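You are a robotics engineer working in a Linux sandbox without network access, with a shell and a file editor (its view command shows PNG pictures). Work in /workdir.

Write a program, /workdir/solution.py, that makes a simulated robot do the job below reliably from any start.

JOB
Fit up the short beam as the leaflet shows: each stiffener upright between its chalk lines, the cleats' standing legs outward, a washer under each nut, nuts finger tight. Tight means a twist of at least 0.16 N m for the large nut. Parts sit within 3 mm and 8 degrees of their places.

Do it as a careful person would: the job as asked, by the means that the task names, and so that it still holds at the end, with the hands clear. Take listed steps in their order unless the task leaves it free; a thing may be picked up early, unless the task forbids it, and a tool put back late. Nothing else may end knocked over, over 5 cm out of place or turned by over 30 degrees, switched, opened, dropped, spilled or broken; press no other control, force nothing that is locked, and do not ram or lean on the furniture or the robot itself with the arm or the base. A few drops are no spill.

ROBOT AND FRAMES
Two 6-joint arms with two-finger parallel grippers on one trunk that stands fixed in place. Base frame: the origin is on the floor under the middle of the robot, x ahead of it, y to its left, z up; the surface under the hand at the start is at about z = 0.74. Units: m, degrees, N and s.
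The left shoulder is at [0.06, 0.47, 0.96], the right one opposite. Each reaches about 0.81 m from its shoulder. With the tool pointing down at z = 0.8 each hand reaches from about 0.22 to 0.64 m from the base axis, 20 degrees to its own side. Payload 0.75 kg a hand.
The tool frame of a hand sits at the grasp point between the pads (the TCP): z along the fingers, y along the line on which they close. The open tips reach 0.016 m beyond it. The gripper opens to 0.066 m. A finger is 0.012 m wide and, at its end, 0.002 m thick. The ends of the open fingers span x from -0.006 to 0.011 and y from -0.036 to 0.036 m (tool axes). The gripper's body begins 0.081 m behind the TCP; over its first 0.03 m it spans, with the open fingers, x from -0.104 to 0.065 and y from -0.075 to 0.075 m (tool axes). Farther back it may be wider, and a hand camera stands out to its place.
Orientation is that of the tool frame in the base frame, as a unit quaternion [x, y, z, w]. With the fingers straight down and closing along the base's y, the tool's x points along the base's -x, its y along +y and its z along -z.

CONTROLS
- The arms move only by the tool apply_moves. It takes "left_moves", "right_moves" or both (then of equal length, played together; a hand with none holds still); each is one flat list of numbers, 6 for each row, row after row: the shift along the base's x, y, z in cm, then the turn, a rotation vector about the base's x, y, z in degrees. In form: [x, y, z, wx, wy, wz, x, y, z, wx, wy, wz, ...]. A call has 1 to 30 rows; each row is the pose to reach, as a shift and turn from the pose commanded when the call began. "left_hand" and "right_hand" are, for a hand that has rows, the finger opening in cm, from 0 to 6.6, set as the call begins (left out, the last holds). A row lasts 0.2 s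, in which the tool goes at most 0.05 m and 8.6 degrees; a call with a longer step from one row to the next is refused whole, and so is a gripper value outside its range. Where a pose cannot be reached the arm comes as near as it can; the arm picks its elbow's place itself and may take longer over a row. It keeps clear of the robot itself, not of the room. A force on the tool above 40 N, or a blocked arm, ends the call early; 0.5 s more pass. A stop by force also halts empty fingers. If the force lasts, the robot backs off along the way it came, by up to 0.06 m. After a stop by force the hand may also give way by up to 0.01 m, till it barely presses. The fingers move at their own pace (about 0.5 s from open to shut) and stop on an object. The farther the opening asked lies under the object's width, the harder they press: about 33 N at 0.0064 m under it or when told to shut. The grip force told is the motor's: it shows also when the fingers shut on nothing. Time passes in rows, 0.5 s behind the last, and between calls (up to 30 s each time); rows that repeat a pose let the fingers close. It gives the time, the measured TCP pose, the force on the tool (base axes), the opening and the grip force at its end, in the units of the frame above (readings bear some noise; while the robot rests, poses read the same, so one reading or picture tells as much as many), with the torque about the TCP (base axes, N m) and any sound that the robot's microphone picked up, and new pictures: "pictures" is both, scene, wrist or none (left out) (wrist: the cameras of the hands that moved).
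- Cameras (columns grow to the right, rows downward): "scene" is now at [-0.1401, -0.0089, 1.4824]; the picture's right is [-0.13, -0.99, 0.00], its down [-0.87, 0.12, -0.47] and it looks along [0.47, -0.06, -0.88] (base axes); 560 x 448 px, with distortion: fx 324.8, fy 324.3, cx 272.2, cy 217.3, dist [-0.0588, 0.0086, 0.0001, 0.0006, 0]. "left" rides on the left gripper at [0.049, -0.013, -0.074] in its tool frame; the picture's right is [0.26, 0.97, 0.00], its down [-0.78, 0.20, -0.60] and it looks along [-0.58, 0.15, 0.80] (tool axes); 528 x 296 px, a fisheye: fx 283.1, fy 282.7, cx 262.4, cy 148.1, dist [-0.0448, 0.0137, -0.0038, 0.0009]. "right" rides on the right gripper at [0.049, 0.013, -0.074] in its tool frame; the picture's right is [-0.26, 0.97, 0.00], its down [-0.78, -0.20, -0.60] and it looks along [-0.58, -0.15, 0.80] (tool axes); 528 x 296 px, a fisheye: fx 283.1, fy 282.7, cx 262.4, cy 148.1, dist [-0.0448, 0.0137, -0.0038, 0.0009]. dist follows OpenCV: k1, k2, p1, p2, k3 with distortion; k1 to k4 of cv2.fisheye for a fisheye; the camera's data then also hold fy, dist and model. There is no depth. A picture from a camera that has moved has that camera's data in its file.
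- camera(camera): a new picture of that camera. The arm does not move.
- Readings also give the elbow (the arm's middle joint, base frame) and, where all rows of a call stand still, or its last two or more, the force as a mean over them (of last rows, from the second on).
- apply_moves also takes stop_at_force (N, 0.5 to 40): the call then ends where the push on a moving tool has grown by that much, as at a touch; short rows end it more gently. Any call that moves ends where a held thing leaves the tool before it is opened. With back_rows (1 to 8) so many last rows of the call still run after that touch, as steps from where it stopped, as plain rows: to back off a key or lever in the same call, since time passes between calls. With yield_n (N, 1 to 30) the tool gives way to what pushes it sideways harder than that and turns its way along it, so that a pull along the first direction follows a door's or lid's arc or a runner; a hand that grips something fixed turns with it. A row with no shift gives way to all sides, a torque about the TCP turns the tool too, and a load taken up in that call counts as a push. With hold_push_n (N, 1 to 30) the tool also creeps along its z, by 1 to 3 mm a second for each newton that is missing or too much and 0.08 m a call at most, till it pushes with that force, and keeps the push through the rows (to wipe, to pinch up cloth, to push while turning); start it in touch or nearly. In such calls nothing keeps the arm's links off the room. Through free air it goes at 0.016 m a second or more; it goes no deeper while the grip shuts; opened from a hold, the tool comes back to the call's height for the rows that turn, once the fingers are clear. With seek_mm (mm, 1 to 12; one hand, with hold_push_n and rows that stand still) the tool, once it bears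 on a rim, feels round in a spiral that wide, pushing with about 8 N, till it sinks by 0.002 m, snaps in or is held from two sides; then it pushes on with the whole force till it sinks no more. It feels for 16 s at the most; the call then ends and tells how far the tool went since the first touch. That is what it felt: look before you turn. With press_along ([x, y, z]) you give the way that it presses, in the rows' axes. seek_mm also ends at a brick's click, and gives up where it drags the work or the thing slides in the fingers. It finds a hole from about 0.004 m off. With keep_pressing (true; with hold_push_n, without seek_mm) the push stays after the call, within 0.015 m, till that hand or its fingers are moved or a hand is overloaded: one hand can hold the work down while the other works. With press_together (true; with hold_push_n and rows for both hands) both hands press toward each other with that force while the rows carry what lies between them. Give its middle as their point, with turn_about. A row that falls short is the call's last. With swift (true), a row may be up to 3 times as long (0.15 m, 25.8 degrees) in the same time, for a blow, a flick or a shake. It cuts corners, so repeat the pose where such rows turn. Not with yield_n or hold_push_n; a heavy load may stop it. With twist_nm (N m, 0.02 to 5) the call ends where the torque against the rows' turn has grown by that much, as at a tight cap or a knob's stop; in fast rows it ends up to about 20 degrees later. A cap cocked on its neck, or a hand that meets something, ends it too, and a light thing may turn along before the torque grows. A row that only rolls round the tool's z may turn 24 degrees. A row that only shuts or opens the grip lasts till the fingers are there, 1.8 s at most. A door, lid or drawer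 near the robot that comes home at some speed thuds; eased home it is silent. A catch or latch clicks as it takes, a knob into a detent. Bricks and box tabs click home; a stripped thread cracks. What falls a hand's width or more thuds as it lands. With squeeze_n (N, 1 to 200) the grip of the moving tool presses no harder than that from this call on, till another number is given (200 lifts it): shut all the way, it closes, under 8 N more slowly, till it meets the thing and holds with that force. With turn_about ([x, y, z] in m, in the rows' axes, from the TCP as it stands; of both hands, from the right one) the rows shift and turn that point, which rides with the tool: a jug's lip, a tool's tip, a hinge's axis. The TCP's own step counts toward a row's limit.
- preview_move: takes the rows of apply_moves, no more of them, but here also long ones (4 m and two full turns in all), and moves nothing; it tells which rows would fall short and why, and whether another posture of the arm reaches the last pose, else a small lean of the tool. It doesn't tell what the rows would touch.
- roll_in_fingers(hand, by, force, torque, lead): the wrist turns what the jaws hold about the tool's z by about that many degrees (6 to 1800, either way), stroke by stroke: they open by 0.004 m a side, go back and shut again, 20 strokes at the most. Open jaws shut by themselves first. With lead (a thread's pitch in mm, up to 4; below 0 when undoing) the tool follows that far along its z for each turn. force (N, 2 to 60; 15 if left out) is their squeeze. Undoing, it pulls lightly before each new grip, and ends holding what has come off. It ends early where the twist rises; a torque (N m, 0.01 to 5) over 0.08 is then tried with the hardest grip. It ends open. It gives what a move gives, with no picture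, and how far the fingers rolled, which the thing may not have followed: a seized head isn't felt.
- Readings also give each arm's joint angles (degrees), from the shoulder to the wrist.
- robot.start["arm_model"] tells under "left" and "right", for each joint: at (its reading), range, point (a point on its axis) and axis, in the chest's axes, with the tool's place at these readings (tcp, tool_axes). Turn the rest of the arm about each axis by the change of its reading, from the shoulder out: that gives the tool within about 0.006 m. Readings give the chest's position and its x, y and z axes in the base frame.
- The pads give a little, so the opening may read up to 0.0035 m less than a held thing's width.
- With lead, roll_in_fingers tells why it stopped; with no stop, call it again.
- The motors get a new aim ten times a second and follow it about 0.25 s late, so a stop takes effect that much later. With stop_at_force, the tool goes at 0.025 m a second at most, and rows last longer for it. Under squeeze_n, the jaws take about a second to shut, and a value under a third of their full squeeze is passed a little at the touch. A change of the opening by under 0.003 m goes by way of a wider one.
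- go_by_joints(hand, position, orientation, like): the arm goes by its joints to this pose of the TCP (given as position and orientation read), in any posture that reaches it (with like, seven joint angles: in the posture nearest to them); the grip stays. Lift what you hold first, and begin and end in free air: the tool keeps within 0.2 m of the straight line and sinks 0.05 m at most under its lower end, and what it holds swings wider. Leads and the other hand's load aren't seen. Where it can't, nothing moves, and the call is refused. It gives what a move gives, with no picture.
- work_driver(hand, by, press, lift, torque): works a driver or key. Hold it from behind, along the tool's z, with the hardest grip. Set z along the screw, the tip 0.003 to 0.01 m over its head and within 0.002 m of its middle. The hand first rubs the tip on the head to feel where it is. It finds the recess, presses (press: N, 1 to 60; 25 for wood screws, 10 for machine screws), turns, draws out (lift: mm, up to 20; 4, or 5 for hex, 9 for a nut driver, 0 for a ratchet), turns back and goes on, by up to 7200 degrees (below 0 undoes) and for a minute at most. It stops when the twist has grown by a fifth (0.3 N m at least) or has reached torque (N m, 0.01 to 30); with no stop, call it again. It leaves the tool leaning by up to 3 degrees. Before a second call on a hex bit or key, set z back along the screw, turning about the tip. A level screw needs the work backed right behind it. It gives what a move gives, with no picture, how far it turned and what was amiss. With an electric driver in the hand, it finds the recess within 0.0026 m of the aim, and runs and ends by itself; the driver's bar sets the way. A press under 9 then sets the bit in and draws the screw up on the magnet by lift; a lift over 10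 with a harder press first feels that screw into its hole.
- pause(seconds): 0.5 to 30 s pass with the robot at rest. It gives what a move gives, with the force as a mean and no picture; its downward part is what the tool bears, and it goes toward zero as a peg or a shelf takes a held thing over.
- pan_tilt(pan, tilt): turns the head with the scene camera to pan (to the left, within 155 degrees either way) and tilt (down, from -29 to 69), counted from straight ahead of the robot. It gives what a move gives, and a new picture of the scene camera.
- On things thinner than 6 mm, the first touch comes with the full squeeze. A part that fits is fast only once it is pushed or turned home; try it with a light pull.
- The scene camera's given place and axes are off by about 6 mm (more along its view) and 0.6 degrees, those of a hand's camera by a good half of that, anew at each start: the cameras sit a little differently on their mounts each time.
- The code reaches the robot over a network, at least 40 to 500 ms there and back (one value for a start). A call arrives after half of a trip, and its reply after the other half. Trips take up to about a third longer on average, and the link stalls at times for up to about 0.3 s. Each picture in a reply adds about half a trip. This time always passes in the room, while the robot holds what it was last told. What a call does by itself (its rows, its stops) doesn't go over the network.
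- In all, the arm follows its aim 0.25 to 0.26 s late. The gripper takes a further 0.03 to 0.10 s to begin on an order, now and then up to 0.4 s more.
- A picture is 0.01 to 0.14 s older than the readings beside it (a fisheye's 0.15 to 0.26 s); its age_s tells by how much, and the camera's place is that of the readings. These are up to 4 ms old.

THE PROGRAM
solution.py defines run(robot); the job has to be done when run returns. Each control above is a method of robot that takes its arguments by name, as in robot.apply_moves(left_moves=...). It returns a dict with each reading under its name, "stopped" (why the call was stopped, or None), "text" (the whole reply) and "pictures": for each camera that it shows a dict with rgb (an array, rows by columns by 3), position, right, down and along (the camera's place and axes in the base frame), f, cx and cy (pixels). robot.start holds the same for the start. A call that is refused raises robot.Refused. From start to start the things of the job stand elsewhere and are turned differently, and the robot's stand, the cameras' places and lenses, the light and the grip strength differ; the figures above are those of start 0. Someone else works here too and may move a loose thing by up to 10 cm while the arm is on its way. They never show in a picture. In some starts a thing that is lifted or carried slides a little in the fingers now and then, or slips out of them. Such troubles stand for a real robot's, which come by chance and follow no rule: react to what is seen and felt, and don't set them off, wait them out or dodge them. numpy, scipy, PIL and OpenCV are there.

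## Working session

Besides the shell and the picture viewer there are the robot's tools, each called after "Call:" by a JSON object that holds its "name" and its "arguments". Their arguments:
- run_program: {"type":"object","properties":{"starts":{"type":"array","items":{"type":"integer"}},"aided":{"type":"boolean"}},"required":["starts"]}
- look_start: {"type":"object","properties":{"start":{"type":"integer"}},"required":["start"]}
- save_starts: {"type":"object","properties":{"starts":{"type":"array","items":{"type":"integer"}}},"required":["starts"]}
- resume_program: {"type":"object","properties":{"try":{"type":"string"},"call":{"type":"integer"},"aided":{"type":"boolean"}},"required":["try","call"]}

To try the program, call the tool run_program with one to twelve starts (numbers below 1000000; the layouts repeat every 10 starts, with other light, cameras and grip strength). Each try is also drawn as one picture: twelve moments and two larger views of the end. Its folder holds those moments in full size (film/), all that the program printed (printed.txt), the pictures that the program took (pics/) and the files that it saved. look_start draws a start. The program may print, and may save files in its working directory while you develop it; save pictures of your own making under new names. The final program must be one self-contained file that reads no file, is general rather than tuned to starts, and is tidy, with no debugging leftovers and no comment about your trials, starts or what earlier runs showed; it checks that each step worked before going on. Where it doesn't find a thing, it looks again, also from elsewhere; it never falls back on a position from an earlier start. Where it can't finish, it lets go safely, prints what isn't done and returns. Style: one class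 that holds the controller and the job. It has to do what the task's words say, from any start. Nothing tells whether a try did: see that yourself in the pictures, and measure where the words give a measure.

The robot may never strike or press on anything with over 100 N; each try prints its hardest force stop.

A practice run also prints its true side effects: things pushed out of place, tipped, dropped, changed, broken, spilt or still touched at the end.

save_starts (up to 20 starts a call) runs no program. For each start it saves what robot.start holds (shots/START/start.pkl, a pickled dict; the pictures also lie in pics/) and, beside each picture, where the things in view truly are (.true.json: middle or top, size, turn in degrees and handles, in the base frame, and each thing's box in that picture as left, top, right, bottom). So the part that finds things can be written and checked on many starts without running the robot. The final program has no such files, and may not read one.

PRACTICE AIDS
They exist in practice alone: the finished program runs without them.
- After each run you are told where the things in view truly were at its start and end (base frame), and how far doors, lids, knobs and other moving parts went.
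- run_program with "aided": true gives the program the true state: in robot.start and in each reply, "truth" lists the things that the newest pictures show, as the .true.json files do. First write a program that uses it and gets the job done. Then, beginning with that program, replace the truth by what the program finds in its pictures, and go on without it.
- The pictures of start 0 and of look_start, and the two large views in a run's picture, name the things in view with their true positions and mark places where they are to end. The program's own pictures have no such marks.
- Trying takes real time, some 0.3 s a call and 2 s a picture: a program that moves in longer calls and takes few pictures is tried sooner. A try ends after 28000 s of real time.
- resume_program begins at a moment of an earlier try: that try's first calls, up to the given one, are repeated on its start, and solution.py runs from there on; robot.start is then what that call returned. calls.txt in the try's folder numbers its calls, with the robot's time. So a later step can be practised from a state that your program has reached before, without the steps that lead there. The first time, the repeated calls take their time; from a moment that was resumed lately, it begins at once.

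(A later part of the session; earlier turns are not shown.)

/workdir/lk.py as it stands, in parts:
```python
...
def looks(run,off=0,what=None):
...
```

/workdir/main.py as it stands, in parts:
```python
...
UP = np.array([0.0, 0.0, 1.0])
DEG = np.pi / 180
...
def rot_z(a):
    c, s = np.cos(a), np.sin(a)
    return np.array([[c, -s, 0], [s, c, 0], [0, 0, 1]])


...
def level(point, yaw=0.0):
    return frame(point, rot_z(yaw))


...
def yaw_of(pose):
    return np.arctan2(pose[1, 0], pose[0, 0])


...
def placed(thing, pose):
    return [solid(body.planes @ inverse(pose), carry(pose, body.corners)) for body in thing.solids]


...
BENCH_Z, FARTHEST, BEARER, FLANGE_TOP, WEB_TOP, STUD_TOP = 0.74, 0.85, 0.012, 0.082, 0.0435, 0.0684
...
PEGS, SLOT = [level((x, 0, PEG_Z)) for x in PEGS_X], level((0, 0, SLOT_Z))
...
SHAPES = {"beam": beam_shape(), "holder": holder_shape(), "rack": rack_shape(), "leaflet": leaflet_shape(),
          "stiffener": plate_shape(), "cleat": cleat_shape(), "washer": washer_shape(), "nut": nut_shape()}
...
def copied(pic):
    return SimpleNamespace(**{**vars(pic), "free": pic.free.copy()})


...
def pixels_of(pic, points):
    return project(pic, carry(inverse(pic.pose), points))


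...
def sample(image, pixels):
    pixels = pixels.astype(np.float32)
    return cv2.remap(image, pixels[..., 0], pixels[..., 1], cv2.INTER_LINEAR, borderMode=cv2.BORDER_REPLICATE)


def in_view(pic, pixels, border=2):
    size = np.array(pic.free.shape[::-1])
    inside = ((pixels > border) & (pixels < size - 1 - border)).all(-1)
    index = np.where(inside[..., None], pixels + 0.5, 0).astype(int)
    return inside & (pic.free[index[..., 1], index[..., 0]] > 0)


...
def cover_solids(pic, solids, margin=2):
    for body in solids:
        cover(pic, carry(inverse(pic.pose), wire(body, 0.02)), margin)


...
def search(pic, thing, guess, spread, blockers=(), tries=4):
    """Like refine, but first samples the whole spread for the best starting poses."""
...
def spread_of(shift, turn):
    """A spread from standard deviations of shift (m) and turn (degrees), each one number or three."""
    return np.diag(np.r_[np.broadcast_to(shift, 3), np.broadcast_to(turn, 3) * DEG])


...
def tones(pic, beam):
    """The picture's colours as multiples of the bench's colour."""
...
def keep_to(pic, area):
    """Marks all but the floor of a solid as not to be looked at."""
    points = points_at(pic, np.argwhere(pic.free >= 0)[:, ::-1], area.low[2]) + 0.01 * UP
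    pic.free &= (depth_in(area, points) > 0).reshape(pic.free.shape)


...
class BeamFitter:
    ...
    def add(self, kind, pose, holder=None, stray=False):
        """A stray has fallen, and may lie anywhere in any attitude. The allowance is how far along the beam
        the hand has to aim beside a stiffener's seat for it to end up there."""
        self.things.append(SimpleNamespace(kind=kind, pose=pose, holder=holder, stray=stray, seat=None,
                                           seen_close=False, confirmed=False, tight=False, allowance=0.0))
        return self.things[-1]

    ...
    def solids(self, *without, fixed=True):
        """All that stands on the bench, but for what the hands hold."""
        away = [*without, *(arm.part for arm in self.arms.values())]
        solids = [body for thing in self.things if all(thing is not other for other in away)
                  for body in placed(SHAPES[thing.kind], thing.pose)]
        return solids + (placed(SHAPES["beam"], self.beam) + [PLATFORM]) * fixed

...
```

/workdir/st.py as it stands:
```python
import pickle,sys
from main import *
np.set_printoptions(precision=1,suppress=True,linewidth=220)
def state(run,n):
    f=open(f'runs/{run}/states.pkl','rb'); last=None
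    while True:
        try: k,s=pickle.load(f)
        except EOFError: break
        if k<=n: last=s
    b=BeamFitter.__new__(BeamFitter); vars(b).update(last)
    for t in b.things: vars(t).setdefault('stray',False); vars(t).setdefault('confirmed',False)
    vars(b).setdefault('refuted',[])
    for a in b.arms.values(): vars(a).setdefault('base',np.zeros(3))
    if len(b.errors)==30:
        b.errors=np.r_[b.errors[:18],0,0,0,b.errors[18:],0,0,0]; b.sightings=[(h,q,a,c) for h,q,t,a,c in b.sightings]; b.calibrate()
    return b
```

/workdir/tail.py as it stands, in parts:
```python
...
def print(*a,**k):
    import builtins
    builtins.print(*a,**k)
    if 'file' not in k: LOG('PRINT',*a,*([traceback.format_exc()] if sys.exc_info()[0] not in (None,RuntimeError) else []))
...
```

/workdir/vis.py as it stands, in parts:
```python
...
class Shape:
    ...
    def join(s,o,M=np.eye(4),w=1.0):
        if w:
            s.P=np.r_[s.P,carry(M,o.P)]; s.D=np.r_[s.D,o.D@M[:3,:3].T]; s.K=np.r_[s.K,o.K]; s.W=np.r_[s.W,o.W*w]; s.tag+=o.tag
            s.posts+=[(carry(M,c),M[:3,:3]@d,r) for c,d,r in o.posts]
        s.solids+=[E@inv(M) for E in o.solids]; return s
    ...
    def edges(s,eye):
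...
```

```bash
cd /workdir; cat src/i_job.py; cat src/g_handle.py
```

```text
    # ------------------------------------------------------------ the job

    def open_seats(self, kind):
        taken = [part.seat for part in self.all_of(kind)]
        return [index for index in range(len(KINDS[kind].seats)) if index not in taken]

    def undone(self, kind):
        """How many seats of a kind still lack their part, or their nut's last turn."""
        return len(KINDS[kind].seats) - sum(part.seat is not None and (kind != "nut" or part.tight)
                                            for part in self.all_of(kind))

    def work_left(self):
        """What is still to do, in parts; a nut on its stud counts by its height."""
        heights = [nut.pose[2, 3] - self.seat_of(nut)[2, 3] for nut in self.started_nuts()]
        return sum(map(self.undone, STEPS)) - sum(0.9 - height / 0.02 for height in heights)

    def started_nuts(self):
        return [nut for nut in self.all_of("nut") if nut.seat is not None and not nut.tight]

    def next_leg(self, kind):
        """Pairs loose parts with open seats by nearness, and gives the first pair that has a plan."""
        parts, indices = self.loose(kind), self.open_seats(kind)
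        seats = [self.beam @ KINDS[kind].seats[index] for index in indices]
        distances = np.array([[apart(part.pose, seat) ** 2 for seat in seats] for part in parts])
        pairs = list(zip(*linear_sum_assignment(distances)))
        pairs.sort(key=lambda pair: (not parts[pair[0]].seen_close, pair[1]))
        pairs += [pair for pair in product(range(len(parts)), range(len(seats))) if pair not in pairs]
        for burden, (i, j) in product((1, 0.85, 0) if KINDS[kind].mass else (1,), pairs):
            if leg := self.plan(parts[i], seats[j], burden):
                return parts[i], indices[j], leg
        return None

    def advance(self, kind):
        """Takes one part one leg further."""
        if kind == "nut" and self.started_nuts():
            return self.run_down(self.started_nuts()[0])
        if not self.loose(kind) or self.missing(kind) and not self.searched:
            self.scout(kind)
            if not self.missing(kind):
                return None
        if not self.loose(kind):
            raise RuntimeError(f"a {kind} was not found")
        if fallen := [part for part in self.loose(kind) if self.fallen(part)]:
            return self.stand_up(fallen[0])
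        if not (choice := self.next_leg(kind)):
            part = self.loose(kind)[-1]
            return self.shove(part, grips_for(kind, True)) if part.seen_close else self.confirm(part)
        part, index, leg = choice
        if leg.manner != "seat":
            return self.take_along(part, leg)
        grip, seat, put = leg.take.grip, KINDS[kind].seats[index], inverse(self.beam) @ leg.put
        if not self.reach_for(part, leg.take):
            return None
        self.grasp(part, grip)
        self.insert(grip.hand, seat, self.beam @ level((0, part.allowance, 0)) @ put, grip)
        if kind == "nut":
            return self.start_nut(grip.hand, index, grip)
        seated = self.is_seated(self.let_go(grip.hand, KINDS[kind].release), part, seat)
        if not (seated or part.stray and self.seen_seated(part, seat)):
            if part.stray:
                self.confirm(part)
            elif kind == "stiffener":
                miss = (inverse(self.beam) @ part.pose - seat)[1, 3]
                part.allowance = np.clip(part.allowance - 0.7 * miss, -0.005, 0.005) * (abs(miss) < 0.006)
            raise RuntimeError(f"the {kind} is not on its seat")
        part.seat = index
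        if kind == "washer":
            part.pose = self.beam @ seat

    def recover(self):
        """Leaves the hands empty and open after a fault."""
        for hand, arm in self.arms.items():
            if arm.part and not self.gripping(hand):
                self.lose(arm.part, (self.tool(hand) @ arm.hold)[:3, 3])
                arm.part = None
            if arm.part:
                self.put_aside(hand)
            elif arm.opening < 0.01:
                self.relax(hand, min(self.reply[hand + "_grip_width"] + 0.012, 0.066))

    def inspect(self):
        """Looks once more at the stiffeners, which nothing holds in their places."""
        for part in self.all_of("stiffener"):
            if not self.seen_seated(part, KINDS["stiffener"].seats[part.seat], 0.0027):
                part.seat = None
                if part.stray:
                    self.confirm(part)
                raise RuntimeError("a stiffener has left its place")
        self.inspected = True

    def prepare(self):
        for hand in SIDE:
            self.jump(hand, PARKED[hand])
        self.find_workplace()
        self.survey()
        for hand in SIDE:
            if not self.learn_arm(hand):
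                raise RuntimeError(f"the {hand} camera did not find the beam")
            self.park(hand)

    def fit_up(self):
        """Works through the leaflet's steps; gives up after several faults or many moves without headway."""
        least, patience = np.inf, 0
        while not self.inspected:
            if self.work_left() < least - 0.03:
                least, patience = self.work_left(), 24
            if (patience := patience - 1) < 0:
                return
            try:
                self.recover()
                kind = next(filter(self.undone, STEPS), None)
                self.advance(kind) if kind else self.inspect()
            except self.faults as fault:
                print("Trouble:", fault)
                patience -= 3

    def withdraw(self):
        self.recover()
        for hand in SIDE:
            self.park(hand)

    def do_job(self):
        for steps in ((self.prepare, self.fit_up), (self.withdraw,)):
            try:
                for step in steps:
                    step()
            except self.faults as fault:
                print("Stopped:", fault)
        left = [f"{count} x {kind}" for kind in STEPS if (count := self.undone(kind))]
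        print("Not done: " + ", ".join(left) if left else "The beam is fitted up.")


def run(robot):
    BeamFitter(robot).do_job()

    # ------------------------------------------------------------ handling

    def use(self, hand):
        """Makes room for a hand by parking the other."""
        self.park("left" if hand == "right" else "right")

    def view_of(self, hand, tool, back):
        """A free pose drawn back along the fingers, from which the camera sees the place between them."""
        view, solids = tool @ frame((0, 0, -back)), self.solids()
        while self.room(hand, round(self.arms[hand].opening, 3), view, solids) < 0.005:
            view = shifted(view, 0.005 * UP)
        return from_polar(hand, to_polar(hand, view), REACH)

    def reach_for(self, part, way):
        """Closes in on a part, looking as it goes. Returns False if the part lies otherwise than planned for."""
        hand, grip, planned = way.grip.hand, inverse(part.pose) @ way.tool, inverse(self.beam) @ part.pose
        liftable = self.can_lift(part, part.pose)
        self.use(hand)
        for step, back in enumerate((0.075, 0.035, 0.035)[part.seen_close:]):
            before = inverse(self.beam) @ part.pose
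            go = self.move if step else self.travel
            go(hand, self.view_of(hand, part.pose @ grip, back), opening=way.grip.opening, look=True)
            if not self.sight_part(self.look(hand), part, 0.012 if part.seen_close else 0.02) and not part.confirmed:
                self.confirm(part)
                return False
            change = untwist(inverse(planned) @ inverse(self.beam) @ part.pose)
            if np.linalg.norm(change[:3]) > 0.008 or np.linalg.norm(change[3:]) > 6 * DEG:
                return False
            if liftable and not self.can_lift(part, part.pose):
                return False
            tool, solids = part.pose @ grip, self.solids(part) if self.fallen(part) else self.solids()
            if self.strain(hand, tool) > 1.1 or self.room(hand, way.grip.opening, tool, solids) < 0.001:
                return False
            if back < 0.05 and apart(before, inverse(self.beam) @ part.pose) < 0.004:
                break
        part.confirmed = False
        self.move(hand, tool @ frame((0, 0, -0.012)), 0.015)
        self.move(hand, tool, 0.004)
        self.settle(hand, tool, 0.001, 2)
        if np.linalg.norm(gap(self.tool(hand), tool)[:3]) > 0.003:
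            part.seen_close = False
            raise RuntimeError(f"the hand did not get to the {part.kind}")
        return True

    def gripping(self, hand):
        width = self.arms[hand].grip.width
        return min(width - 0.004, width * 0.8) < self.reply[hand + "_grip_width"] < width * 1.25 + 0.001

    def shut(self, grip):
        """Shuts the fingers. Returns whether they hold something of the grip's width."""
        self.arms[grip.hand].grip = grip
        self.send(grip.hand, [self.arms[grip.hand].aim], 0.0)
        return self.gripping(grip.hand)

    def grasp(self, part, grip):
        hand, arm = grip.hand, self.arms[grip.hand]
        if not self.shut(grip):
            self.relax(hand, grip.opening)
            self.confirm(part)
            raise RuntimeError(f"the fingers missed the {part.kind}")
        turn = wrap(yaw_of(inverse(part.pose) @ self.tool(hand) @ inverse(grip.pose)), PERIOD[part.kind] * DEG)
        lying = part.pose @ level((0, 0, 0), yaw_of(inverse(part.pose) @ self.tool(hand) @ inverse(grip.pose)) - turn)
        off = untwist(inverse(self.tool(hand)) @ lying @ grip.pose) * (1, 0, 1, 0, 1, 0)
        arm.part, arm.hold, part.holder = part, twist(off) @ inverse(grip.pose), None

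    def let_go(self, hand, opening):
        """Opens without a jerk, notes where the part was left, and draws back for a look at it."""
        arm = self.arms[hand]
        part, pose = arm.part, self.tool(hand) @ arm.hold
        self.relax(hand, opening)
        part.pose, part.stray, arm.part = level(pose[:3, 3], yaw_of(pose)), False, None
        self.move(hand, self.view_of(hand, self.tool(hand), 0.04), 0.012, look=True)
        return self.look(hand)

    def tool_for(self, hand, pose, planned):
        """The tool's pose that brings the held part to a pose, as near upright as room and reach allow."""
        arm = self.arms[hand]
        error = gap(planned @ arm.hold, pose)[3:]
        if arm.part.kind in ("washer", "nut"):
            error = np.cross((planned @ arm.hold)[:3, 2], UP)
        options = []
        for share in (1, 0.5, 0):
            tool = moved(planned, np.r_[0, 0, 0, error * share])
            tool = shifted(tool, pose[:3, 3] - (tool @ arm.hold)[:3, 3])
            if np.linalg.norm(error) * (1 - share) < 4 * DEG:
                room = self.room(hand, KINDS[arm.part.kind].release, tool, self.solids())
                cost = max(self.strain(hand, tool, 0.02) - 1, 0) * 3 + max(0.002 - room, 0) * 500 + (1 - share) / 10
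                options.append(SimpleNamespace(tool=tool, cost=cost))
        if cheapest(options).cost > 2:
            raise RuntimeError(f"the {arm.part.kind} has slid too far in the fingers")
        return cheapest(options).tool

    def work_loose(self, hand, way):
        """Pulls steadily at a nut that may stick under the beam, no harder than the grip bears. Tells if it came."""
        start = self.tool(hand)
        along = abs(way @ start[:3, 1])
        for limit in [0.006] + [0.0105] * 12:
            pull = way / max(along / 0.018, np.sqrt(max(way @ way - along ** 2, 0)) / limit, 1)
            goal = shifted(start, (self.tool(hand) - start)[:3, 3] * (1, 1, 0) + pull)
            if self.move(hand, goal, 0.006, free=False):
                break
            came = apart(self.tool(hand), goal) < 0.45 * np.linalg.norm(pull)
            if not came:
                self.reply = self.robot.pause(seconds=6)
            if came or apart(self.tool(hand), start) > 0.014 or not self.gripping(hand):
                return self.gripping(hand)
        return False

    def drag(self, hand, goal):
        """Slides the held part over the bench, which bears its weight, and sees how far it has come."""
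        arm, start = self.arms[hand], self.tool(hand)
        part, way = arm.part, (goal - start)[:3, 3] * (1, 1, 0)
        if part.kind != "nut" or self.work_loose(hand, way):
            self.move(hand, shifted(start, way - 0.001 * UP), 0.008, free=False)
        self.leave(hand, arm.grip.opening + 0.006)

    def leave(self, hand, opening):
        """Lets go of a part on the bench, and finds how it lies."""
        arm = self.arms[hand]
        part, leaning = arm.part, lean_of(self.tool(hand) @ arm.hold) > 20 * DEG
        pic = self.let_go(hand, opening)
        part.pose = level((*part.pose[:2, 3], self.beam[2, 3] - BEARER), yaw_of(part.pose))
        part.seen_close, part.stray = False, leaning
        if leaning or not self.sight_part(pic, part, 0.025):
            part.stray = True
            self.confirm(part)

    def set_down(self, hand, put, grip):
        """Puts the held part on the bench."""
        arm, pose = self.arms[hand], put @ inverse(grip.pose)
        arm.load = KINDS[arm.part.kind].mass
        self.hop(hand, shifted(put, 0.025 * UP), look=True)
        self.look(hand)
        tool = put if lean_of(pose) > 20 * DEG else self.tool_for(hand, pose, put)
        self.move(hand, shifted(tool, 0.006 * UP), 0.01, free=tool is not put)
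        self.move(hand, shifted(tool, -0.002 * UP), 0.003, free=False)
        self.leave(hand, grip.opening)

    def put_aside(self, hand):
        """Puts the held part on a free place of the bench nearby; if it cannot stand there, then as it lay.
        Where the fingertips reach below it, it is let go that much higher."""
        arm, here = self.arms[hand], self.tool(hand)
        part, grip = arm.part, SimpleNamespace(**{**vars(arm.grip), "pose": inverse(arm.hold)})
        for rise, leans in product((0, 0.006, 0.012, 0.02), ([], RESTS[part.kind][1:])):
            spots = [shifted(spot, rise * UP) for spot in self.free_spots(part, leans)]
            if way := self.way_down(part, grip, here, spots):
                return self.set_down(hand, way.tool, grip)
        raise RuntimeError(f"there is no room to put the {part.kind} down")

    def take_along(self, part, leg):
        """Drags or carries a part to another place on the bench."""
        grip, put = leg.take.grip, inverse(self.beam) @ leg.put
        if self.reach_for(part, leg.take):
            self.grasp(part, grip)
            if leg.manner == "drag":
                self.drag(grip.hand, self.beam @ put)
            else:
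                self.set_down(grip.hand, self.beam @ put, grip)

    def shove(self, part, grips):
        """Rakes a part that none of these grips gets at to a better place."""
        if not (way := self.way_to_shove(part, grips)):
            self.confirm(part)
            raise RuntimeError(f"no way was found to move a {part.kind}")
        if self.reach_for(part, way):
            hand = way.grip.hand
            behind = shifted(self.tool(hand), -way.dip * UP)
            self.move(hand, behind, 0.004, free=False)
            self.move(hand, shifted(behind, way.shift), 0.006, free=False)
            self.move(hand, shifted(self.tool(hand), (way.dip + 0.01) * UP), 0.008, free=False)
            part.pose, part.stray = shifted(part.pose, 0.8 * way.shift), True
            self.confirm(part)

    def stand_up(self, part):
        """Takes a part that has fallen over. A stiffener is passed to the other hand, which sets it upright;
        any other part is put down leaning, so that it tips to a better rest."""
        grips, leans = rescue_grips(part.kind, rest_of(part.kind, part.pose))
        takes = self.ways_to_take(part, grips, 0.03, 0.0)[:12]
        if not takes or not self.can_lift(part, part.pose):
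            leg = takes and self.detour(part, takes, [], True)
            return self.take_along(part, leg) if leg else self.shove(part, grips)
        spots = self.free_spots(part, leans) if leans else []
        puts = (self.way_down(part, way.grip, way.tool, spots) if leans else self.meeting(way.grip) for way in takes)
        take, put = next(((take, put) for take, put in zip(takes, puts) if put), (takes[0], None))
        if self.reach_for(part, take):
            self.grasp(part, take.grip)
            if put and leans:
                return self.set_down(take.grip.hand, put.tool, take.grip)
            if put:
                self.hand_over(take.grip.hand, put)
            self.put_aside((put or take).grip.hand)

    def meeting(self, grip):
        """Where a stiffener held by its long edges is best shown to the other hand, and that hand's grip on it."""
        giver, takes, ways = grip.hand, [], []
        solids = placed(hand_shape(giver, grip.opening), grip.pose)
        for take, turn in product(grips_for("stiffener", True, True), (0, np.pi)):
            pose = level((0, 0, 0), turn) @ take.pose
            if take.hand != giver and clearance(hand_shape(take.hand, take.opening), pose, solids) > 0.008:
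                takes.append(SimpleNamespace(**{**vars(take), "pose": pose}))
        for x, yaw, roll, take in product((0.33, 0.38), range(0, 360, 20), (35, 45, 55), takes):
            pose = frame((x, 0, self.beam[2, 3] + 0.17), rot_z(yaw * DEG) @ rot_x(roll * DEG))
            strain = max(self.strain(giver, pose @ grip.pose), self.strain(take.hand, pose @ take.pose))
            if strain < 0.95 and SIDE[giver] * (pose @ (take.pose - grip.pose))[1, 2] > 0.7:
                ways.append(SimpleNamespace(pose=pose, grip=take, cost=strain + take.cost))
        return cheapest(ways)

    def hand_over(self, giver, meeting):
        arm, grip = self.arms[giver], meeting.grip
        part, taker, arm.load = arm.part, grip.hand, KINDS[arm.part.kind].mass
        self.travel(giver, meeting.pose @ inverse(arm.hold), look=True)
        self.look(giver)
        self.settle(giver, meeting.pose @ inverse(arm.hold), 0.002)
        tool = self.tool(giver) @ arm.hold @ grip.pose
        self.travel(taker, tool @ frame((0, 0, -0.09)), opening=grip.opening)
        self.move(taker, tool, 0.01, free=False)
        if np.linalg.norm(gap(self.tool(taker), tool)[:3]) > 0.008 or not self.shut(grip):
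            self.relax(taker, grip.opening)
            self.move(taker, tool @ frame((0, 0, -0.09)), 0.015)
            self.park(taker)
            raise RuntimeError("the stiffener could not be passed to the other hand")
        other, arm.part = self.arms[taker], None
        other.part, other.hold, other.load = part, inverse(grip.pose), arm.load
        self.relax(giver, arm.grip.opening)
        self.move(giver, self.tool(giver) @ frame((0, 0, -0.09)), 0.015)
        self.park(giver)

    def askew(self, hand, tool):
        """The turn about its middle that gives a held stiffener room between the flanges, and the hand most ease."""
        middle, solids = frame((tool @ self.arms[hand].hold)[:3, 3]), self.solids()
        ways = []
        for turn in np.array([18, -18, 14, -14, 10, -10]) * DEG:
            turned = middle @ level((0, 0, 0), turn) @ inverse(middle) @ tool
            strain = self.strain(hand, turned, KINDS["stiffener"].hover)
            if strain < 1 and self.room(hand, PLATE_THICK, turned, solids) > 0.002:
                ways.append(SimpleNamespace(turn=turn, cost=strain - 10 * abs(turn)))
        return cheapest(ways).turn if ways else 0.0

    def insert(self, hand, seat, put, grip):
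        """Carries the held part over its seat and lowers it till it is home; it feels round if it stands on top.
        A stiffener goes down askew and is squared on the web."""
        arm, kind = self.arms[hand], self.arms[hand].part.kind
        facts, put, arm.load = KINDS[kind], inverse(self.beam) @ put, KINDS[kind].mass
        last = (put @ inverse(grip.pose))[2, 3] - seat[2, 3]
        inside, nudge, turn = max(facts.entry - facts.probe, last), np.zeros(3), 0.0

        def at(height):
            goal = self.beam @ put @ inverse(grip.pose) @ level((0, 0, 0), turn)
            return shifted(self.tool_for(hand, goal, goal @ grip.pose), nudge + (height - last) * UP)

        def off_seat():
            if not self.gripping(hand):
                raise RuntimeError(f"the {kind} slipped out")
            return (self.tool(hand) @ arm.hold - at(0) @ arm.hold)[:3, 3]

        def lower(height, stride):
            self.move(hand, at(height), stride, free=False)
            return off_seat()

        def is_in(off):
            return off[2] - inside + (np.linalg.norm(off[:2]) + 0.001) * (kind == "nut") < 0.004

        def enter():
            self.travel(hand, at(facts.hover + 0.008), look=True)
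            self.look(hand)
            for x, y in ((0, 0), (0, 0), (1, 0), (-1, 0), (0, 1), (0, -1), (2, 0), (-2, 0)):
                nudge[:2] = 0.0022 * np.array([x + y, 0] if kind == "stiffener" else [x, y]) * (1 + (turn != 0))
                self.move(hand, at(facts.entry + 0.006), 0.012, look=True)
                self.look(hand)
                self.settle(hand, at(facts.entry + 0.004))
                if is_in(lower(inside - 0.004 * (kind == "nut"), 0.003)):
                    return
                if kind == "cleat":
                    circle = [shifted(at(inside), 0.003 * rot_z(a)[:, 0]) for a in np.arange(13) * np.pi / 6]
                    self.follow(hand, circle + [at(inside)], free=False)
                    if is_in(off_seat()):
                        return
                self.move(hand, shifted(self.tool(hand), 0.008 * UP), 0.008, free=False)
            raise RuntimeError(f"the {kind} would not go in")

        if kind == "stiffener" and not (self.sits_in(arm.part, self.beam @ seat) and off_seat()[2] < 0.002):
            turn = self.askew(hand, at(0))
        if not self.sits_in(arm.part, self.beam @ seat):
            enter()
        for _ in range(5 if last < inside - 0.001 else 0):
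            lower(last + 0.004, 0.005)
            if turn:
                lower(-0.003, 0.002)
                turn, nudge[:] = 0.0, 0
                self.follow(hand, between(self.tool(hand), at(0.001), 0.002, 2 * DEG), free=False)
                nudge[0] = off_seat()[0]
            off = lower(last - 0.001, 0.002)
            if off[2] > last + 0.002:
                off = lower(last - 0.003, 0.002)
            if kind != "stiffener" or abs(off[1]) < 0.0012 and off[2] < 0.004:
                break
            if off[2] > 0.004:
                turn = self.askew(hand, at(0))

    def is_seated(self, pic, part, seat, within=0.002, share=0.6):
        """Measures a part against its seat; a stiffener at its top, whose edges show best.
        A part that is not seen there at all counts as a stray."""
        kind, goal = part.kind, self.beam @ seat
        turn = yaw_of(part.pose) - yaw_of(goal)
        goal = goal @ level((0, 0, 0), turn - wrap(turn, PERIOD[kind] * DEG))
        spread = {"stiffener": spread_of((0.0005, 0.002, 0.001), (0.15, 0.5, 1.5)),
                  "cleat": spread_of((0.001, 0.001, 0.002), (1, 1, 1.5)),
                  "washer": spread_of((0.0006, 0.0006, 0.003), (1, 1, 1.5))}[kind]
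        fit = search(pic, SHAPES[kind], goal, spread, self.solids(part))
        part.stray = not fit or fit.share < share or fit.size < 15
        if part.stray:
            return False
        top = frame(PLATE_TALL * (kind == "stiffener") * UP)
        part.pose = level((fit.pose @ top - top)[:3, 3], yaw_of(fit.pose))
        error = untwist(inverse(goal @ top) @ fit.pose @ top)
        if kind == "washer":
            return error[2] < 0.012
        return np.linalg.norm(error[:3]) < within * (1 + (kind == "cleat")) and np.linalg.norm(error[3:]) < 4 * DEG

    def seen_seated(self, part, seat, within=0.002):
        """Like is_seated, by up to two new looks from aside."""
        middle = middle_of(part.kind, part.pose)
        pics = (self.peer_at(middle, distance, shun) for distance, shun in ((0.11, None), (0.13, part.pose)))
        return any(self.is_seated(pic, part, seat, within) for pic in pics if pic)
```

```bash
cd /workdir; ls runs/037_start91 runs/037_start91/ov | head -60; cat lk.py; cat t34.py; ls shots | head -80
```

```text
runs/037_start91:
calls.txt
dev.txt
film
film.png
log.pkl
looks.pkl
ov
pics
printed.txt
solution.py
states.pkl

runs/037_start91/ov:
0005_notice_cleat.jpg
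0005_notice_nut.jpg
0005_notice_stiffener.jpg
0018_notice_cleat.jpg
0018_notice_nut.jpg
0018_notice_stiffener.jpg
0019_notice_stiffener.jpg
0020_see.jpg
0022_see.jpg
0023_see.jpg
0024_id0.jpg
0024_id1.jpg
0024_see.jpg
0025_see.jpg
0026_see.jpg
0036_see.jpg
0037_id0.jpg
0037_id1.jpg
0037_see.jpg
0038_see.jpg
0039_see.jpg
import pickle
from main import *
from rec import loadlog
from dev import show,mont
np.set_printoptions(precision=1,suppress=True,linewidth=220)
def looks(run,off=0,what=None):
    L=loadlog(run+'/log.pkl'); f=open(run+'/looks.pkl','rb'); out=[]
    while True:
        try: d=SimpleNamespace(**pickle.load(f))
        except EOFError: return out
        if what and d.what not in what: continue
        r=L[d.n-off][2]
        if not r['pictures']: continue
        d.cam,raw=list(r['pictures'].items())[0]; d.pic=picture(raw); d.pic.pose=d.pose; d.reply=r
        d.pic.free=np.unpackbits(d.free)[:d.pic.free.size].reshape(d.pic.free.shape); out.append(d)
# replay of notice: t34.py run:kind:first:last
from t32 import *
for a in sys.argv[1:]:
    run,kind,n0,n1=a.split(':')
    for d in looks('runs/'+run,0,['notice_'+kind]):
        if not int(n0)<=d.n<=int(n1): continue
        s=setup(run,d); s.things=[t for t in s.things if not(t.stray and t.kind==kind and not t.seen_close)]
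        s.dropped=s.beam[:3,3]; k=len(s.things); t=time.process_time()
        if d.pic.fisheye: s.notice_racked(d.pic)
        s.notice(d.pic,kind); print(run,d.n,d.cam,[(rel(s,t.pose),t.holder and t.holder.kind) for t in s.things[k:]],f"{time.process_time()-t:.0f}s",flush=True)
0
1
10
11
12
13
14
15
16
17
18
19
2
3
4
5
6
7
8
9
```

View /workdir/runs/037_start91/ov/0018_notice_stiffener.jpg

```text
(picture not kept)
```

```bash
cd /workdir; cat t32.py; cat runs/037_start91/dev.txt | head -60; cat runs/037_start91/printed.txt; cat tail.py | head -120
```

```text
# replay of identify: t32.py run call
from lk import *
from st import state
import time,sys
def setup(run,d):
    s=state(run,d.n); s.beam=d.beam; s.things=d.things; s.refuted=[]
    for a in s.arms.values(): a.part=None
    return s
def rel(s,p): return f"{(inverse(s.beam)@p)[:3,3]*1000} y{yaw_of(p)/DEG:.0f} L{lean_of(p)/DEG:.0f}"
def fs(f): return f"s{f.share:.2f} q{f.quality:.2f} n{f.size:.0f} v{f.value:.0f}" if f else 'none'
if __name__=='__main__':
  for a in sys.argv[1:]:
    run,n=a.split(':'); n=int(n)
    Ls=[d for d in looks('runs/'+run,0,['see']) if n-3<=d.n<=n][-2:]; d=Ls[-1]; s=setup(run,d)
    part=min(s.all_of(d.kind),key=lambda p:apart(p.pose,d.guess)); kind=part.kind
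    s.dropped=part.pose[:3,3]
    for d in Ls:
        v=s.unexplained(d.pic,kind,part); f=search(v,SHAPES[kind],part.pose,spread_of(0.002,1),s.solids(part)); print(d.n,'believed',fs(f),f and s.convincing_stray(v,kind,f))
        m=middle_of(kind,part.pose); r=np.array([1,1,4])*(0.06 if KINDS[kind].mass else 0.025)
        for f in rummage(v,kind,s.ground(part),box(m-r,m+r),s.solids(part),False)[:3]: print('    r',rel(s,f.pose),fs(f),s.convincing_stray(v,kind,f))
    t=time.process_time(); print(s.identify([d.pic for d in Ls],part),rel(s,part.pose),time.process_time()-t)
5/5s survey ra[292 111] wa[292 192] wa[292 138] wa[292  84] wa[292  30] nu[ 349 -195] nu[335 -40] nu[ 401 -301] nu[ 408 -216] cl[424 306] cl[ 505 -284] st[304 325]
10/37s arm left True [477.4  -7.5 751.7] [ 0.2 -0.7  0.5 -3.8  2.4  2.2] [-2.5 -4.4 -1.7] [-0.3  0.3  0. ]
16/60s arm right True [492.7   6.6 752.1] [-0.2 -0.1 -0.2  3.3 -1.5 -1.4] [-3.9 -1.3 -0.7] [-0.6 -0.6 -0. ]
18/65s survey ra[316 109] wa[314 190] wa[316 136] wa[317  82] wa[318  28] nu[ 381 -195] nu[363 -41] nu[ 435 -300] nu[ 440 -215] cl[443 307] cl[ 539 -280] st[322 324]
19/80s notice stiffener []
20/84s  see True s0.87 q0.74 n166 [-147.  -345.1   -9.3] y-90 moved [-1.7  1.1 -0.3] beam nofit true [0.35, -0.345] z0.743 y-90 t0
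20/84s  CONFIRM stiffener [-145.4 -346.3   -8.9] y-90 -> True [-147.  -345.1   -9.3] y-90 true [0.35, -0.345] z0.743 y-90 t0 0s
20/84s STANDUP stiffener 1 [-164.2  320.4   -8.1] y91 L90 true [0.35, 0.345] z0.743 y-90 t0
22/93s  see False nofit [-164.2  320.4   -8.1] y91 L90 moved [0. 0. 0.] beam s0.60 q0.49 n41 true [0.35, 0.345] z0.743 y-90 t0
23/98s  see False nofit [-164.2  320.4   -8.1] y91 L90 moved [0. 0. 0.] beam nofit true [0.35, 0.345] z0.743 y-90 t0
24/101s  see False nofit [-164.2  320.4   -8.1] y91 L90 moved [0. 0. 0.] beam s0.75 q0.62 n106 true [0.35, 0.345] z0.743 y-90 t0
24/101s  CONFIRM stiffener [-164.2  320.4   -8.1] y91 L90 -> True [-125.1  366.3   -8.3] y90 L90 true [0.35, 0.345] z0.743 y-90 t0 23s
24/101s STANDUP stiffener 2 [-125.1  366.3   -8.3] y90 L90 true [0.35, 0.345] z0.743 y-90 t0
25/129s  see True nofit [-120.3  365.2   -8.3] y90 L90 moved [ 4.8 -1.  -0. ] beam nofit true [0.35, 0.345] z0.743 y-90 t0
26/131s  see True nofit [-120.8  364.9   -8.3] y90 L90 moved [-0.5 -0.3  0. ] beam nofit true [0.35, 0.345] z0.743 y-90 t0
   !31 stopped in row 1 (left hand): the force on the tool passed its limit at 40 N (the readings are from after the 
36/147s  see False nofit [-120.8  364.9   -8.3] y90 L90 moved [0. 0. 0.] beam nofit true [0.35, 0.345] z0.743 y-90 t0
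37/150s  see False nofit [-120.8  364.9   -8.3] y90 L90 moved [0. 0. 0.] beam s0.80 q0.68 n33 true [0.35, 0.345] z0.743 y-90 t0
37/150s  CONFIRM stiffener [-120.8  364.9   -8.3] y90 L90 -> True [-125.7  366.3   -7.6] y90 L90 true [0.35, 0.345] z0.743 y-90 t0 24s
37/150s  grasp w 0.0661 0.2 off None
PRINT Trouble: the fingers missed the stiffener
37/150s STANDUP stiffener 2 [-125.7  366.3   -7.6] y90 L90 true [0.35, 0.345] z0.743 y-90 t0
38/179s  see True nofit [-120.6  365.7   -8.4] y90 L90 moved [ 5.2 -0.5 -0.8] beam nofit true [0.35, 0.345] z0.743 y-90 t0
39/181s  see True nofit [-121.1  365.9   -8.4] y90 L90 moved [-0.6  0.1  0. ] beam nofit true [0.35, 0.345] z0.743 y-90 t0
44/193s  grasp w 0.0375 27.5 off [ 0.   1.7 -0.2]
44/193s HANDOVER left
   !45 stopped in row 4 (left hand): the force on the tool passed its limit at 57 N (the readings are from after the 
PRINT Trouble: the left arm's move ended early: stopped in row 4 (left hand): the force on the tool passed its limit at 57 N (the readings are from after the stop); the commanded pose is now the measured one
45/194s PUTASIDE left
   !46 stopped in row 5 (left hand): the force on the tool passed its limit at 51 N (the readings are from after the 
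PRINT Trouble: the left arm's move ended early: stopped in row 5 (left hand): the force on the tool passed its limit at 51 N (the readings are from after the stop); the commanded pose is now the measured one
46/199s PUTASIDE left
   !47 stopped in row 6 (left hand): the force on the tool passed its limit at 58 N (the readings are from after the 
PRINT Trouble: the left arm's move ended early: stopped in row 6 (left hand): the force on the tool passed its limit at 58 N (the readings are from after the stop); the commanded pose is now the measured one
47/204s PUTASIDE left
   !48 stopped in row 5 (left hand): the force on the tool passed its limit at 55 N (the readings are from after the 
PRINT Trouble: the left arm's move ended early: stopped in row 5 (left hand): the force on the tool passed its limit at 55 N (the readings are from after the stop); the commanded pose is now the measured one
48/209s PUTASIDE left
   !49 stopped in row 5 (left hand): the force on the tool passed its limit at 52 N (the readings are from after the 
PRINT Trouble: the left arm's move ended early: stopped in row 5 (left hand): the force on the tool passed its limit at 52 N (the readings are from after the stop); the commanded pose is now the measured one
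49/214s PUTASIDE left
   !50 stopped in row 5 (left hand): the force on the tool passed its limit at 56 N (the readings are from after the 
PRINT Stopped: the left arm's move ended early: stopped in row 5 (left hand): the force on the tool passed its limit at 56 N (the readings are from after the stop); the commanded pose is now the measured one
PRINT Not done: 2 x stiffener, 2 x cleat, 4 x washer, 4 x nut
50/219s END {'stiffener': 2, 'cleat': 2, 'washer': 4, 'nut': 4} cpu 92
Trouble: the fingers missed the stiffener
Trouble: the left arm's move ended early: stopped in row 4 (left hand): the force on the tool passed its limit at 57 N (the readings are from after the stop); the commanded pose is now the measured one
Trouble: the left arm's move ended early: stopped in row 5 (left hand): the force on the tool passed its limit at 51 N (the readings are from after the stop); the commanded pose is now the measured one
Trouble: the left arm's move ended early: stopped in row 6 (left hand): the force on the tool passed its limit at 58 N (the readings are from after the stop); the commanded pose is now the measured one
Trouble: the left arm's move ended early: stopped in row 5 (left hand): the force on the tool passed its limit at 55 N (the readings are from after the stop); the commanded pose is now the measured one
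Trouble: the left arm's move ended early: stopped in row 5 (left hand): the force on the tool passed its limit at 52 N (the readings are from after the stop); the commanded pose is now the measured one
Stopped: the left arm's move ended early: stopped in row 5 (left hand): the force on the tool passed its limit at 56 N (the readings are from after the stop); the commanded pose is now the measured one
Not done: 2 x stiffener, 2 x cleat, 4 x washer, 4 x nut


# ======== development tail
import pickle, time, traceback, os, sys
np.set_printoptions(precision=1,suppress=True,linewidth=250)
NAMES={'stiffener plate':'stiffener','end cleat':'cleat','thick washer':'washer','large nut':'nut'}
class Rec:
    def __init__(s,robot):
        s._r=robot; s.start=robot.start; s.Refused=robot.Refused; s._f=open('log.pkl','wb'); s.n=0; s.truth=[]; s._put('start',{},robot.start)
    def _put(s,name,kw,r):
        r=dict(r); s.truth=r.get('truth') or s.truth; s.time=r.get('time_s',getattr(s,'time',0))
        r['pictures']={k:{**{a:b for a,b in p.items() if a!='rgb'},'png':cv2.imencode('.png',p['rgb'][:,:,::-1])[1].tobytes()} for k,p in r.get('pictures',{}).items()}
        pickle.dump((name,kw,r),s._f); s._f.flush()
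    def __getattr__(s,name):
        def f(**kw):
            r=getattr(s._r,name)(**kw); s.n+=1; s._put(name,kw,r)
            snd=[l for l in r['text'].split('\n') if 'sound' in l or 'heard' in l]
            if r.get('stopped') or snd: LOG(f"   !{s.n}",(r.get('stopped') or '')[:110],*snd)
            return r
        return f
_lf=[]
def LOG(*a):
    if not _lf: _lf.append(open('dev.txt','w'))
    print(*a,file=_lf[0],flush=True)
def show(pic,items,name=None,s=1.5):
    im=cv2.resize(np.clip(pic.rgb[:,:,::-1]*(0.75+0.25*pic.free[...,None]),0,255).astype(np.uint8),None,fx=s,fy=s,interpolation=cv2.INTER_CUBIC).copy()
    for k,(thing,pose,*b) in enumerate(items):
        e=seen_edges(pic,thing,pose,b[0] if b else ())
        if len(e):
            for p in pixels_of(pic,carry(pose,e[:,:3])): cv2.circle(im,tuple(np.rint(((p+0.5)*s-0.5)*16).astype(int).tolist()),12,[(0,255,0),(255,0,255),(0,255,255),(255,255,0)][k%4],-1,cv2.LINE_AA,4)
    if name: cv2.imwrite(name,im)
    return im
class Dev(BeamFitter):
    def __init__(s,robot): super().__init__(Rec(robot)); os.makedirs('ov',exist_ok=True); s.lastfit=None
    def tag(s): return f"{s.robot.n}/{s.robot.time:.0f}s"
    def rel(s,pose): p=inverse(s.beam)@pose; return f"{p[:3,3]*1000} y{yaw_of(p)/DEG:.0f}"+f" L{lean_of(p)/DEG:.0f}"*bool(lean_of(p)>0.1)
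    def true(s,kind,pose):
        t=[t for t in s.robot.truth if NAMES.get(t['name'])==kind.split()[-1]]
        if not t: return ''
        t=min(t,key=lambda t:np.linalg.norm(t['centre'][:2]-pose[:2,3])); return f"true {t['centre'][:2]} z{t['foot_top_z'][0]} y{t['yaw']:.0f} t{t['tilt']}"
    def state(s):
        with open('states.pkl','ab') as f: pickle.dump((s.robot.n,{k:v for k,v in vars(s).items() if k not in('robot','reply','lastfit','faults','bf','prepare')}),f)
    def keep(s,pic,what,items,**more):
        show(pic,items,f"ov/{s.robot.n:04d}_{what}.jpg")
        with open('looks.pkl','ab') as f: pickle.dump(dict(n=s.robot.n,what=what,pose=pic.pose,free=np.packbits(pic.free),beam=s.beam,things=s.things,**more),f)
    def convincing(s,pic,kind,fit): s.lastfit=fit; return super().convincing(pic,kind,fit)
    def convincing_stray(s,pic,kind,fit):
        r=super().convincing_stray(pic,kind,fit)
        if r or not s.lastfit: s.lastfit=fit
        return r
    def fs(s,f): return f"s{f.share:.2f} q{f.quality:.2f} n{f.size:.0f}" if f else 'nofit'
    def sight_beam(s,hand,pic): s.bf=super().sight_beam(hand,pic); return s.bf
    def learn_arm(s,h): r=super().learn_arm(h); LOG(s.tag(),'arm',h,r,s.beam[:3,3]*1000,s.arms[h].offsets/DEG,s.arms[h].mount[:3,3]*1000,s.arms[h].base*1000); return r
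    def survey(s): super().survey(); LOG(s.tag(),'survey',' '.join(f"{t.kind[:2]}{np.rint(t.pose[:2,3]*1000).astype(int)}" for t in s.things if t.seat is None))
    def notice(s,pic,kind):
        n=len(s.things); super().notice(pic,kind); s.keep(pic,'notice_'+kind,[(SHAPES[t.kind],t.pose) for t in s.all_of(kind)])
        if pic.fisheye: LOG(s.tag(),'notice',kind,[(t.kind,s.rel(t.pose)) for t in s.things[n:]])
    def scout(s,kind):
        s.scouts=getattr(s,'scouts',0)
        super().scout(kind)
        if s.missing(kind):
            s.scouts+=1
            if s.scouts>=1: LOG('ABORT not found'); raise SystemExit
    def peer_at(s,*a,**k):
        if time.process_time()>1100: LOG('ABORT cpu'); raise SystemExit
        return super().peer_at(*a,**k)
    def advance(s,kind): s.state(); return super().advance(kind)
    def next_leg(s,kind):
        t=time.process_time(); r=super().next_leg(kind)
        if r: p,i,l=r; LOG(s.tag(),'PLAN',kind,s.rel(p.pose),'->',i,l.manner,l.take.grip.hand,f"c{l.cost:.1f} t{to_polar(l.take.grip.hand,l.take.tool)[4]/DEG:.0f} h{heading_of(l.take.tool)/DEG:.0f}>{heading_of(l.put)/DEG:.0f} {time.process_time()-t:.0f}s")
        return r
    def look(s,h):
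        a=s.arms[h]; b=a.hold; pic=super().look(h)
        if a.part:
            d=untwist(a.hold@inverse(b)); tool=s.tool(h)
            LOG(s.tag(),' held',(a.hold[:3,3]-b[:3,3])*1000,d[3:]/DEG,'same' if a.hold is b else '','beam',s.fs(s.bf),'at',s.rel(tool@a.hold),f"lean{lean_of(tool@a.hold)/DEG:.1f}",s.true(a.part.kind,tool))
            s.keep(pic,'held',[(SHAPES[a.part.kind],tool@a.hold),(SHAPES['beam'],s.beam,s.solids(fixed=False)+placed(SHAPES[a.part.kind],tool@a.hold))],hold=b,hand=h,kind=a.part.kind,tool=tool)
        return pic
    def sight_part(s,pic,part,*a):
        b=part.pose; s.lastfit=None; r=super().sight_part(pic,part,*a)
        LOG(s.tag(),' see',r,s.fs(s.lastfit),s.rel(part.pose),'moved',(part.pose-b)[:3,3]*1000,'beam',s.fs(s.bf),s.true(part.kind,part.pose))
        s.keep(pic,'see',[(SHAPES[part.kind],s.lastfit.pose if s.lastfit else part.pose,s.solids(part))],guess=b,kind=part.kind); return r
    def grasp(s,part,grip):
        h=grip.hand
        try: super().grasp(part,grip)
        finally: LOG(s.tag(),' grasp w',s.reply[h+'_grip_width'],s.reply[h+'_finger_force'],'off',s.arms[h].part and untwist(s.arms[h].hold@grip.pose)[[0,2,4]]*(1000,1000,57))
    def move(s,h,goal,*a,**k):
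        r=super().move(h,goal,*a,**k)
        if k.get('free')==False: LOG(s.tag(),'  contact move err',gap(goal,s.tool(h))[:3]*1000,'F',s.reply[h+'_force'],s.arms[h].part and s.rel(s.tool(h)@s.arms[h].hold))
        return r
    def is_seated(s,pic,part,seat,*a,**k):
        r=super().is_seated(pic,part,seat,*a,**k); LOG(s.tag(),' seated',r,s.rel(part.pose),f"lean{lean_of(part.pose)/DEG:.1f}",'beam',s.fs(s.bf),s.true(part.kind,part.pose))
        s.keep(pic,'seated',[(SHAPES[part.kind],part.pose,s.solids(part)),(SHAPES['beam'],s.beam,s.solids(fixed=False))],kind=part.kind); return r
    def confirm(s,part):
        t=time.process_time(); b=s.rel(part.pose); super().confirm(part)
        LOG(s.tag(),' CONFIRM',part.kind,b,'->',part.confirmed,s.rel(part.pose),s.true(part.kind,part.pose),f"{time.process_time()-t:.0f}s")
    def identify(s,pics,part):
        r=super().identify(pics,part)
        for i,p in enumerate(pics): s.keep(p,f'id{i}',[(SHAPES[part.kind],part.pose,s.solids(part))],kind=part.kind)
        return r
    def way_to_shove(s,part,grips):
        w=super().way_to_shove(part,grips); LOG(s.tag(),'SHOVE',part.kind,s.rel(part.pose),w and (w.shift*1000,w.grip.hand,to_polar(w.grip.hand,w.tool)[4]/DEG)); return w
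    def hand_over(s,giver,m): LOG(s.tag(),'HANDOVER',giver); return super().hand_over(giver,m)
    def put_aside(s,h): LOG(s.tag(),'PUTASIDE',h); return super().put_aside(h)
    def upgrade(s):
        for t in s.things: vars(t).setdefault('stray',False); vars(t).setdefault('confirmed',False); vars(t).setdefault('allowance',0.0)
        vars(s).setdefault('refuted',[])
        for a in s.arms.values(): vars(a).setdefault('grip',None); vars(a).setdefault('base',np.zeros(3))
        if len(s.errors)==30:
            s.errors=np.r_[s.errors[:18],0,0,0,s.errors[18:],0,0,0]; s.sightings=[(h,q,a,b) for h,q,t,a,b in s.sightings]; s.calibrate()
    def best_strokes(s,nut):
        t=time.process_time(); w=super().best_strokes(nut); LOG(s.tag(),' strokes',w and f"{w.grip.hand} t{to_polar(w.grip.hand,w.grip.pose)[4]/DEG:.0f} {(np.array([w.low,*w.turns,w.high])+heading_of(w.grip.pose))/DEG} op{w.opening} {time.process_time()-t:.0f}s"); return w
    def sight_nut(s,pic,nut,*a):
        b=nut.pose; r=super().sight_nut(pic,nut,*a); LOG(s.tag(),f"  nut {r} z{(nut.pose-s.seat_of(nut))[2,3]*1000:.1f} d{(nut.pose-b)[:3,3]*1000} {wrap(yaw_of(nut.pose)-yaw_of(b),60*DEG)/DEG:.0f}",s.true('nut',nut.pose).split(']')[-1],'|',' '.join(getattr(s,'sk',[]))); s.sk=[]
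        s.keep(pic,'nut',[(SHAPES['nut'],nut.pose,s.solids(nut))],guess=b); return r
    def stroke(s,nut,way,start,end,step,press=0.0):
        h=way.grip.hand; y=s.true('nut',nut.pose).split()[-2:-1]; r=super().stroke(nut,way,start,end,step,press); y2=s.true('nut',nut.pose).split()[-2:-1]
        d=f"{(float(y[0][1:])-float(y2[0][1:])+20)%360-20:.0f}" if y and y2 else ''
        s.sk=getattr(s,'sk',[])+[f"{(start-end)/DEG:.0f}>{d}:{s.twist_felt(h)*100:.0f}"+'!'*r[0]+f"w{s.reply[h+'_grip_width']*1000:.0f}"]; return r
    def tighten(s,*a): s.sk=getattr(s,'sk',[])+['T']; return super().tighten(*a)
```

```bash
cd /workdir; cat st.py; cat rec.py | head -30; cat > t47.py <<'E'
# holder finding on the first scene pictures of runs
from lk import *
from st import state
import sys,glob,time
def ff(pic, kind, beam, cell=0.003):
    floor = beam[2, 3] - BEARER
    grid = np.dstack(np.broadcast_arrays(np.arange(0.15, 0.9, cell)[:, None], np.arange(-0.7, 0.7, cell), floor))
    pixels = pixels_of(pic, grid + 0.004 * UP)
    light = sample(tones(pic, beam).mean(2), pixels)
    ratio = light / np.maximum(cv2.morphologyEx(light, cv2.MORPH_OPEN, np.ones((21, 21))), 0.9)
    pale = np.clip((ratio - 1.15) / 0.3, 0, 1) * in_view(pic, pixels)
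    size, offsets, found = SHAPES[kind].edges[:, :2].max(0), cell * (np.indices((87, 87)).T - 43)[..., ::-1], []
    for yaw in np.arange(-90, 90, 3) * DEG:
        beyond = (np.abs(offsets @ rot_z(yaw)[:2, :2]) - size).max(2)
        inside, round_it = beyond < 0, (beyond > 0.003) & (beyond < 0.012)
        match = cv2.filter2D(pale, -1, inside / inside.sum() - round_it / round_it.sum())
        found.append((match.max(), level(grid.reshape(-1, 3)[match.argmax()], yaw)))
    match, pose = max(found, key=lambda result: result[0])
    fit = search(pic, SHAPES[kind], pose, spread_of((0.003, 0.004, 0.0005), (0.1, 0.1, 1.5)))
    return match,pose,fit
if __name__=='__main__':
  for run in sys.argv[1:]:
    Ls=looks('runs/'+run,0,['notice_nut'])[:2]
    for d in Ls:
        if d.pic.fisheye: continue
        s=state(run,18 if d.n<18 else d.n); s.beam=d.beam; s.things=[t for t in d.things if t.kind=='leaflet']
        out=[]
        for kind,form in(('rack','rack'),('holder','full holder'),('holder','full holder')):
            view=copied(d.pic); cover_solids(view, s.solids(fixed=False) + placed(SHAPES["beam"], s.beam), 1); keep_to(view,s.bench)
            m,p,f=ff(view,form,s.beam)
            out.append(f"{kind} m{m:.2f} {p[:2,3]*1000} "+(f"s{f.share:.2f} q{f.quality:.2f} n{f.size:.0f}" if f else 'nofit'))
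            fx=s.add(kind,level((*(f or SimpleNamespace(pose=p)).pose[:2,3],s.beam[2,3]-BEARER),yaw_of(f.pose if f else p)))
            for place in (PEGS if kind == "rack" else [SLOT]): s.add('washer' if kind=='rack' else 'stiffener',fx.pose@place,fx)
        print(run,d.n,' | '.join(out),flush=True)
E
OMP_NUM_THREADS=1 python t47.py 037_start91 037_start98 037_start90 037_start92 037_start93
```

```text
import pickle,sys
from main import *
np.set_printoptions(precision=1,suppress=True,linewidth=220)
def state(run,n):
    f=open(f'runs/{run}/states.pkl','rb'); last=None
    while True:
        try: k,s=pickle.load(f)
        except EOFError: break
        if k<=n: last=s
    b=BeamFitter.__new__(BeamFitter); vars(b).update(last)
    for t in b.things: vars(t).setdefault('stray',False); vars(t).setdefault('confirmed',False)
    vars(b).setdefault('refuted',[])
    for a in b.arms.values(): vars(a).setdefault('base',np.zeros(3))
    if len(b.errors)==30:
        b.errors=np.r_[b.errors[:18],0,0,0,b.errors[18:],0,0,0]; b.sightings=[(h,q,a,c) for h,q,t,a,c in b.sightings]; b.calibrate()
    return b
import pickle,cv2,time,numpy as np
class Rec:
    def __init__(s,robot):
        s._r=robot; s.start=robot.start; s.Refused=robot.Refused; s._f=open('log.pkl','wb'); s.n=0; s._put('start',{},robot.start)
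    def _put(s,name,kw,r):
        r=dict(r); r['pictures']={k:{**{a:b for a,b in p.items() if a!='rgb'}} for k,p in r.get('pictures',{}).items()},
        r['pictures']=r['pictures'][0]
        for k,p in s._last.items() if name!='start' else s.start['pictures'].items():
            r['pictures'][k]['png']=cv2.imencode('.png',p['rgb'][:,:,::-1])[1].tobytes()
        pickle.dump((name,kw,r),s._f); s._f.flush()
    def note(s,**kw): pickle.dump(('note',kw,None),s._f); s._f.flush()
    def __getattr__(s,name):
        def f(**kw):
            r=getattr(s._r,name)(**kw); s.n+=1; s._last=r.get('pictures',{}); s._put(name,kw,r); return r
        return f
def loadlog(f,rgb=True):
    out=[]; fh=open(f,'rb')
    while True:
        try: n,kw,r=pickle.load(fh)
        except (EOFError,pickle.UnpicklingError): return out
        if r and rgb:
            for p in r['pictures'].values(): p['rgb']=cv2.imdecode(np.frombuffer(p.pop('png'),np.uint8),1)[:,:,::-1].copy()
        out.append((n,kw,r))
037_start91 5 rack m0.77 [294. 110.] s0.93 q0.74 n46 | holder m0.70 [ 672. -133.] s0.43 q0.31 n36 | holder m0.58 [ 828. -166.] s0.26 q0.16 n18
037_start91 18 rack m0.73 [318. 110.] s0.91 q0.72 n46 | holder m0.65 [ 702. -127.] s0.48 q0.33 n37 | holder m0.51 [759. 212.] s0.67 q0.54 n30
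037_start98 5 rack m0.67 [408. 107.] s0.97 q0.81 n41 | holder m0.64 [795. 134.] s0.28 q0.19 n25 | holder m0.57 [ 792. -109.] s0.33 q0.24 n27
037_start98 18 rack m0.67 [417. 104.] s0.96 q0.80 n41 | holder m0.63 [807. 134.] s0.24 q0.18 n15 | holder m0.57 [ 804. -109.] s0.22 q0.24 n15
037_start90 5 rack m0.68 [276.  59.] s0.93 q0.73 n45 | holder m0.40 [ 309. -391.] s0.71 q0.56 n51 | holder m0.25 [303. 299.] s0.70 q0.62 n52
037_start92 5 rack m0.78 [321. 113.] s0.98 q0.80 n38 | holder m0.37 [ 360. -337.] s0.70 q0.61 n44 | holder m0.28 [345. 353.] s0.70 q0.62 n44
037_start93 5 rack m0.73 [267.  59.] s0.94 q0.73 n37 | holder m0.24 [ 297. -391.] s0.73 q0.64 n42 | holder m0.20 [294. 299.] s0.75 q0.64 n42
```

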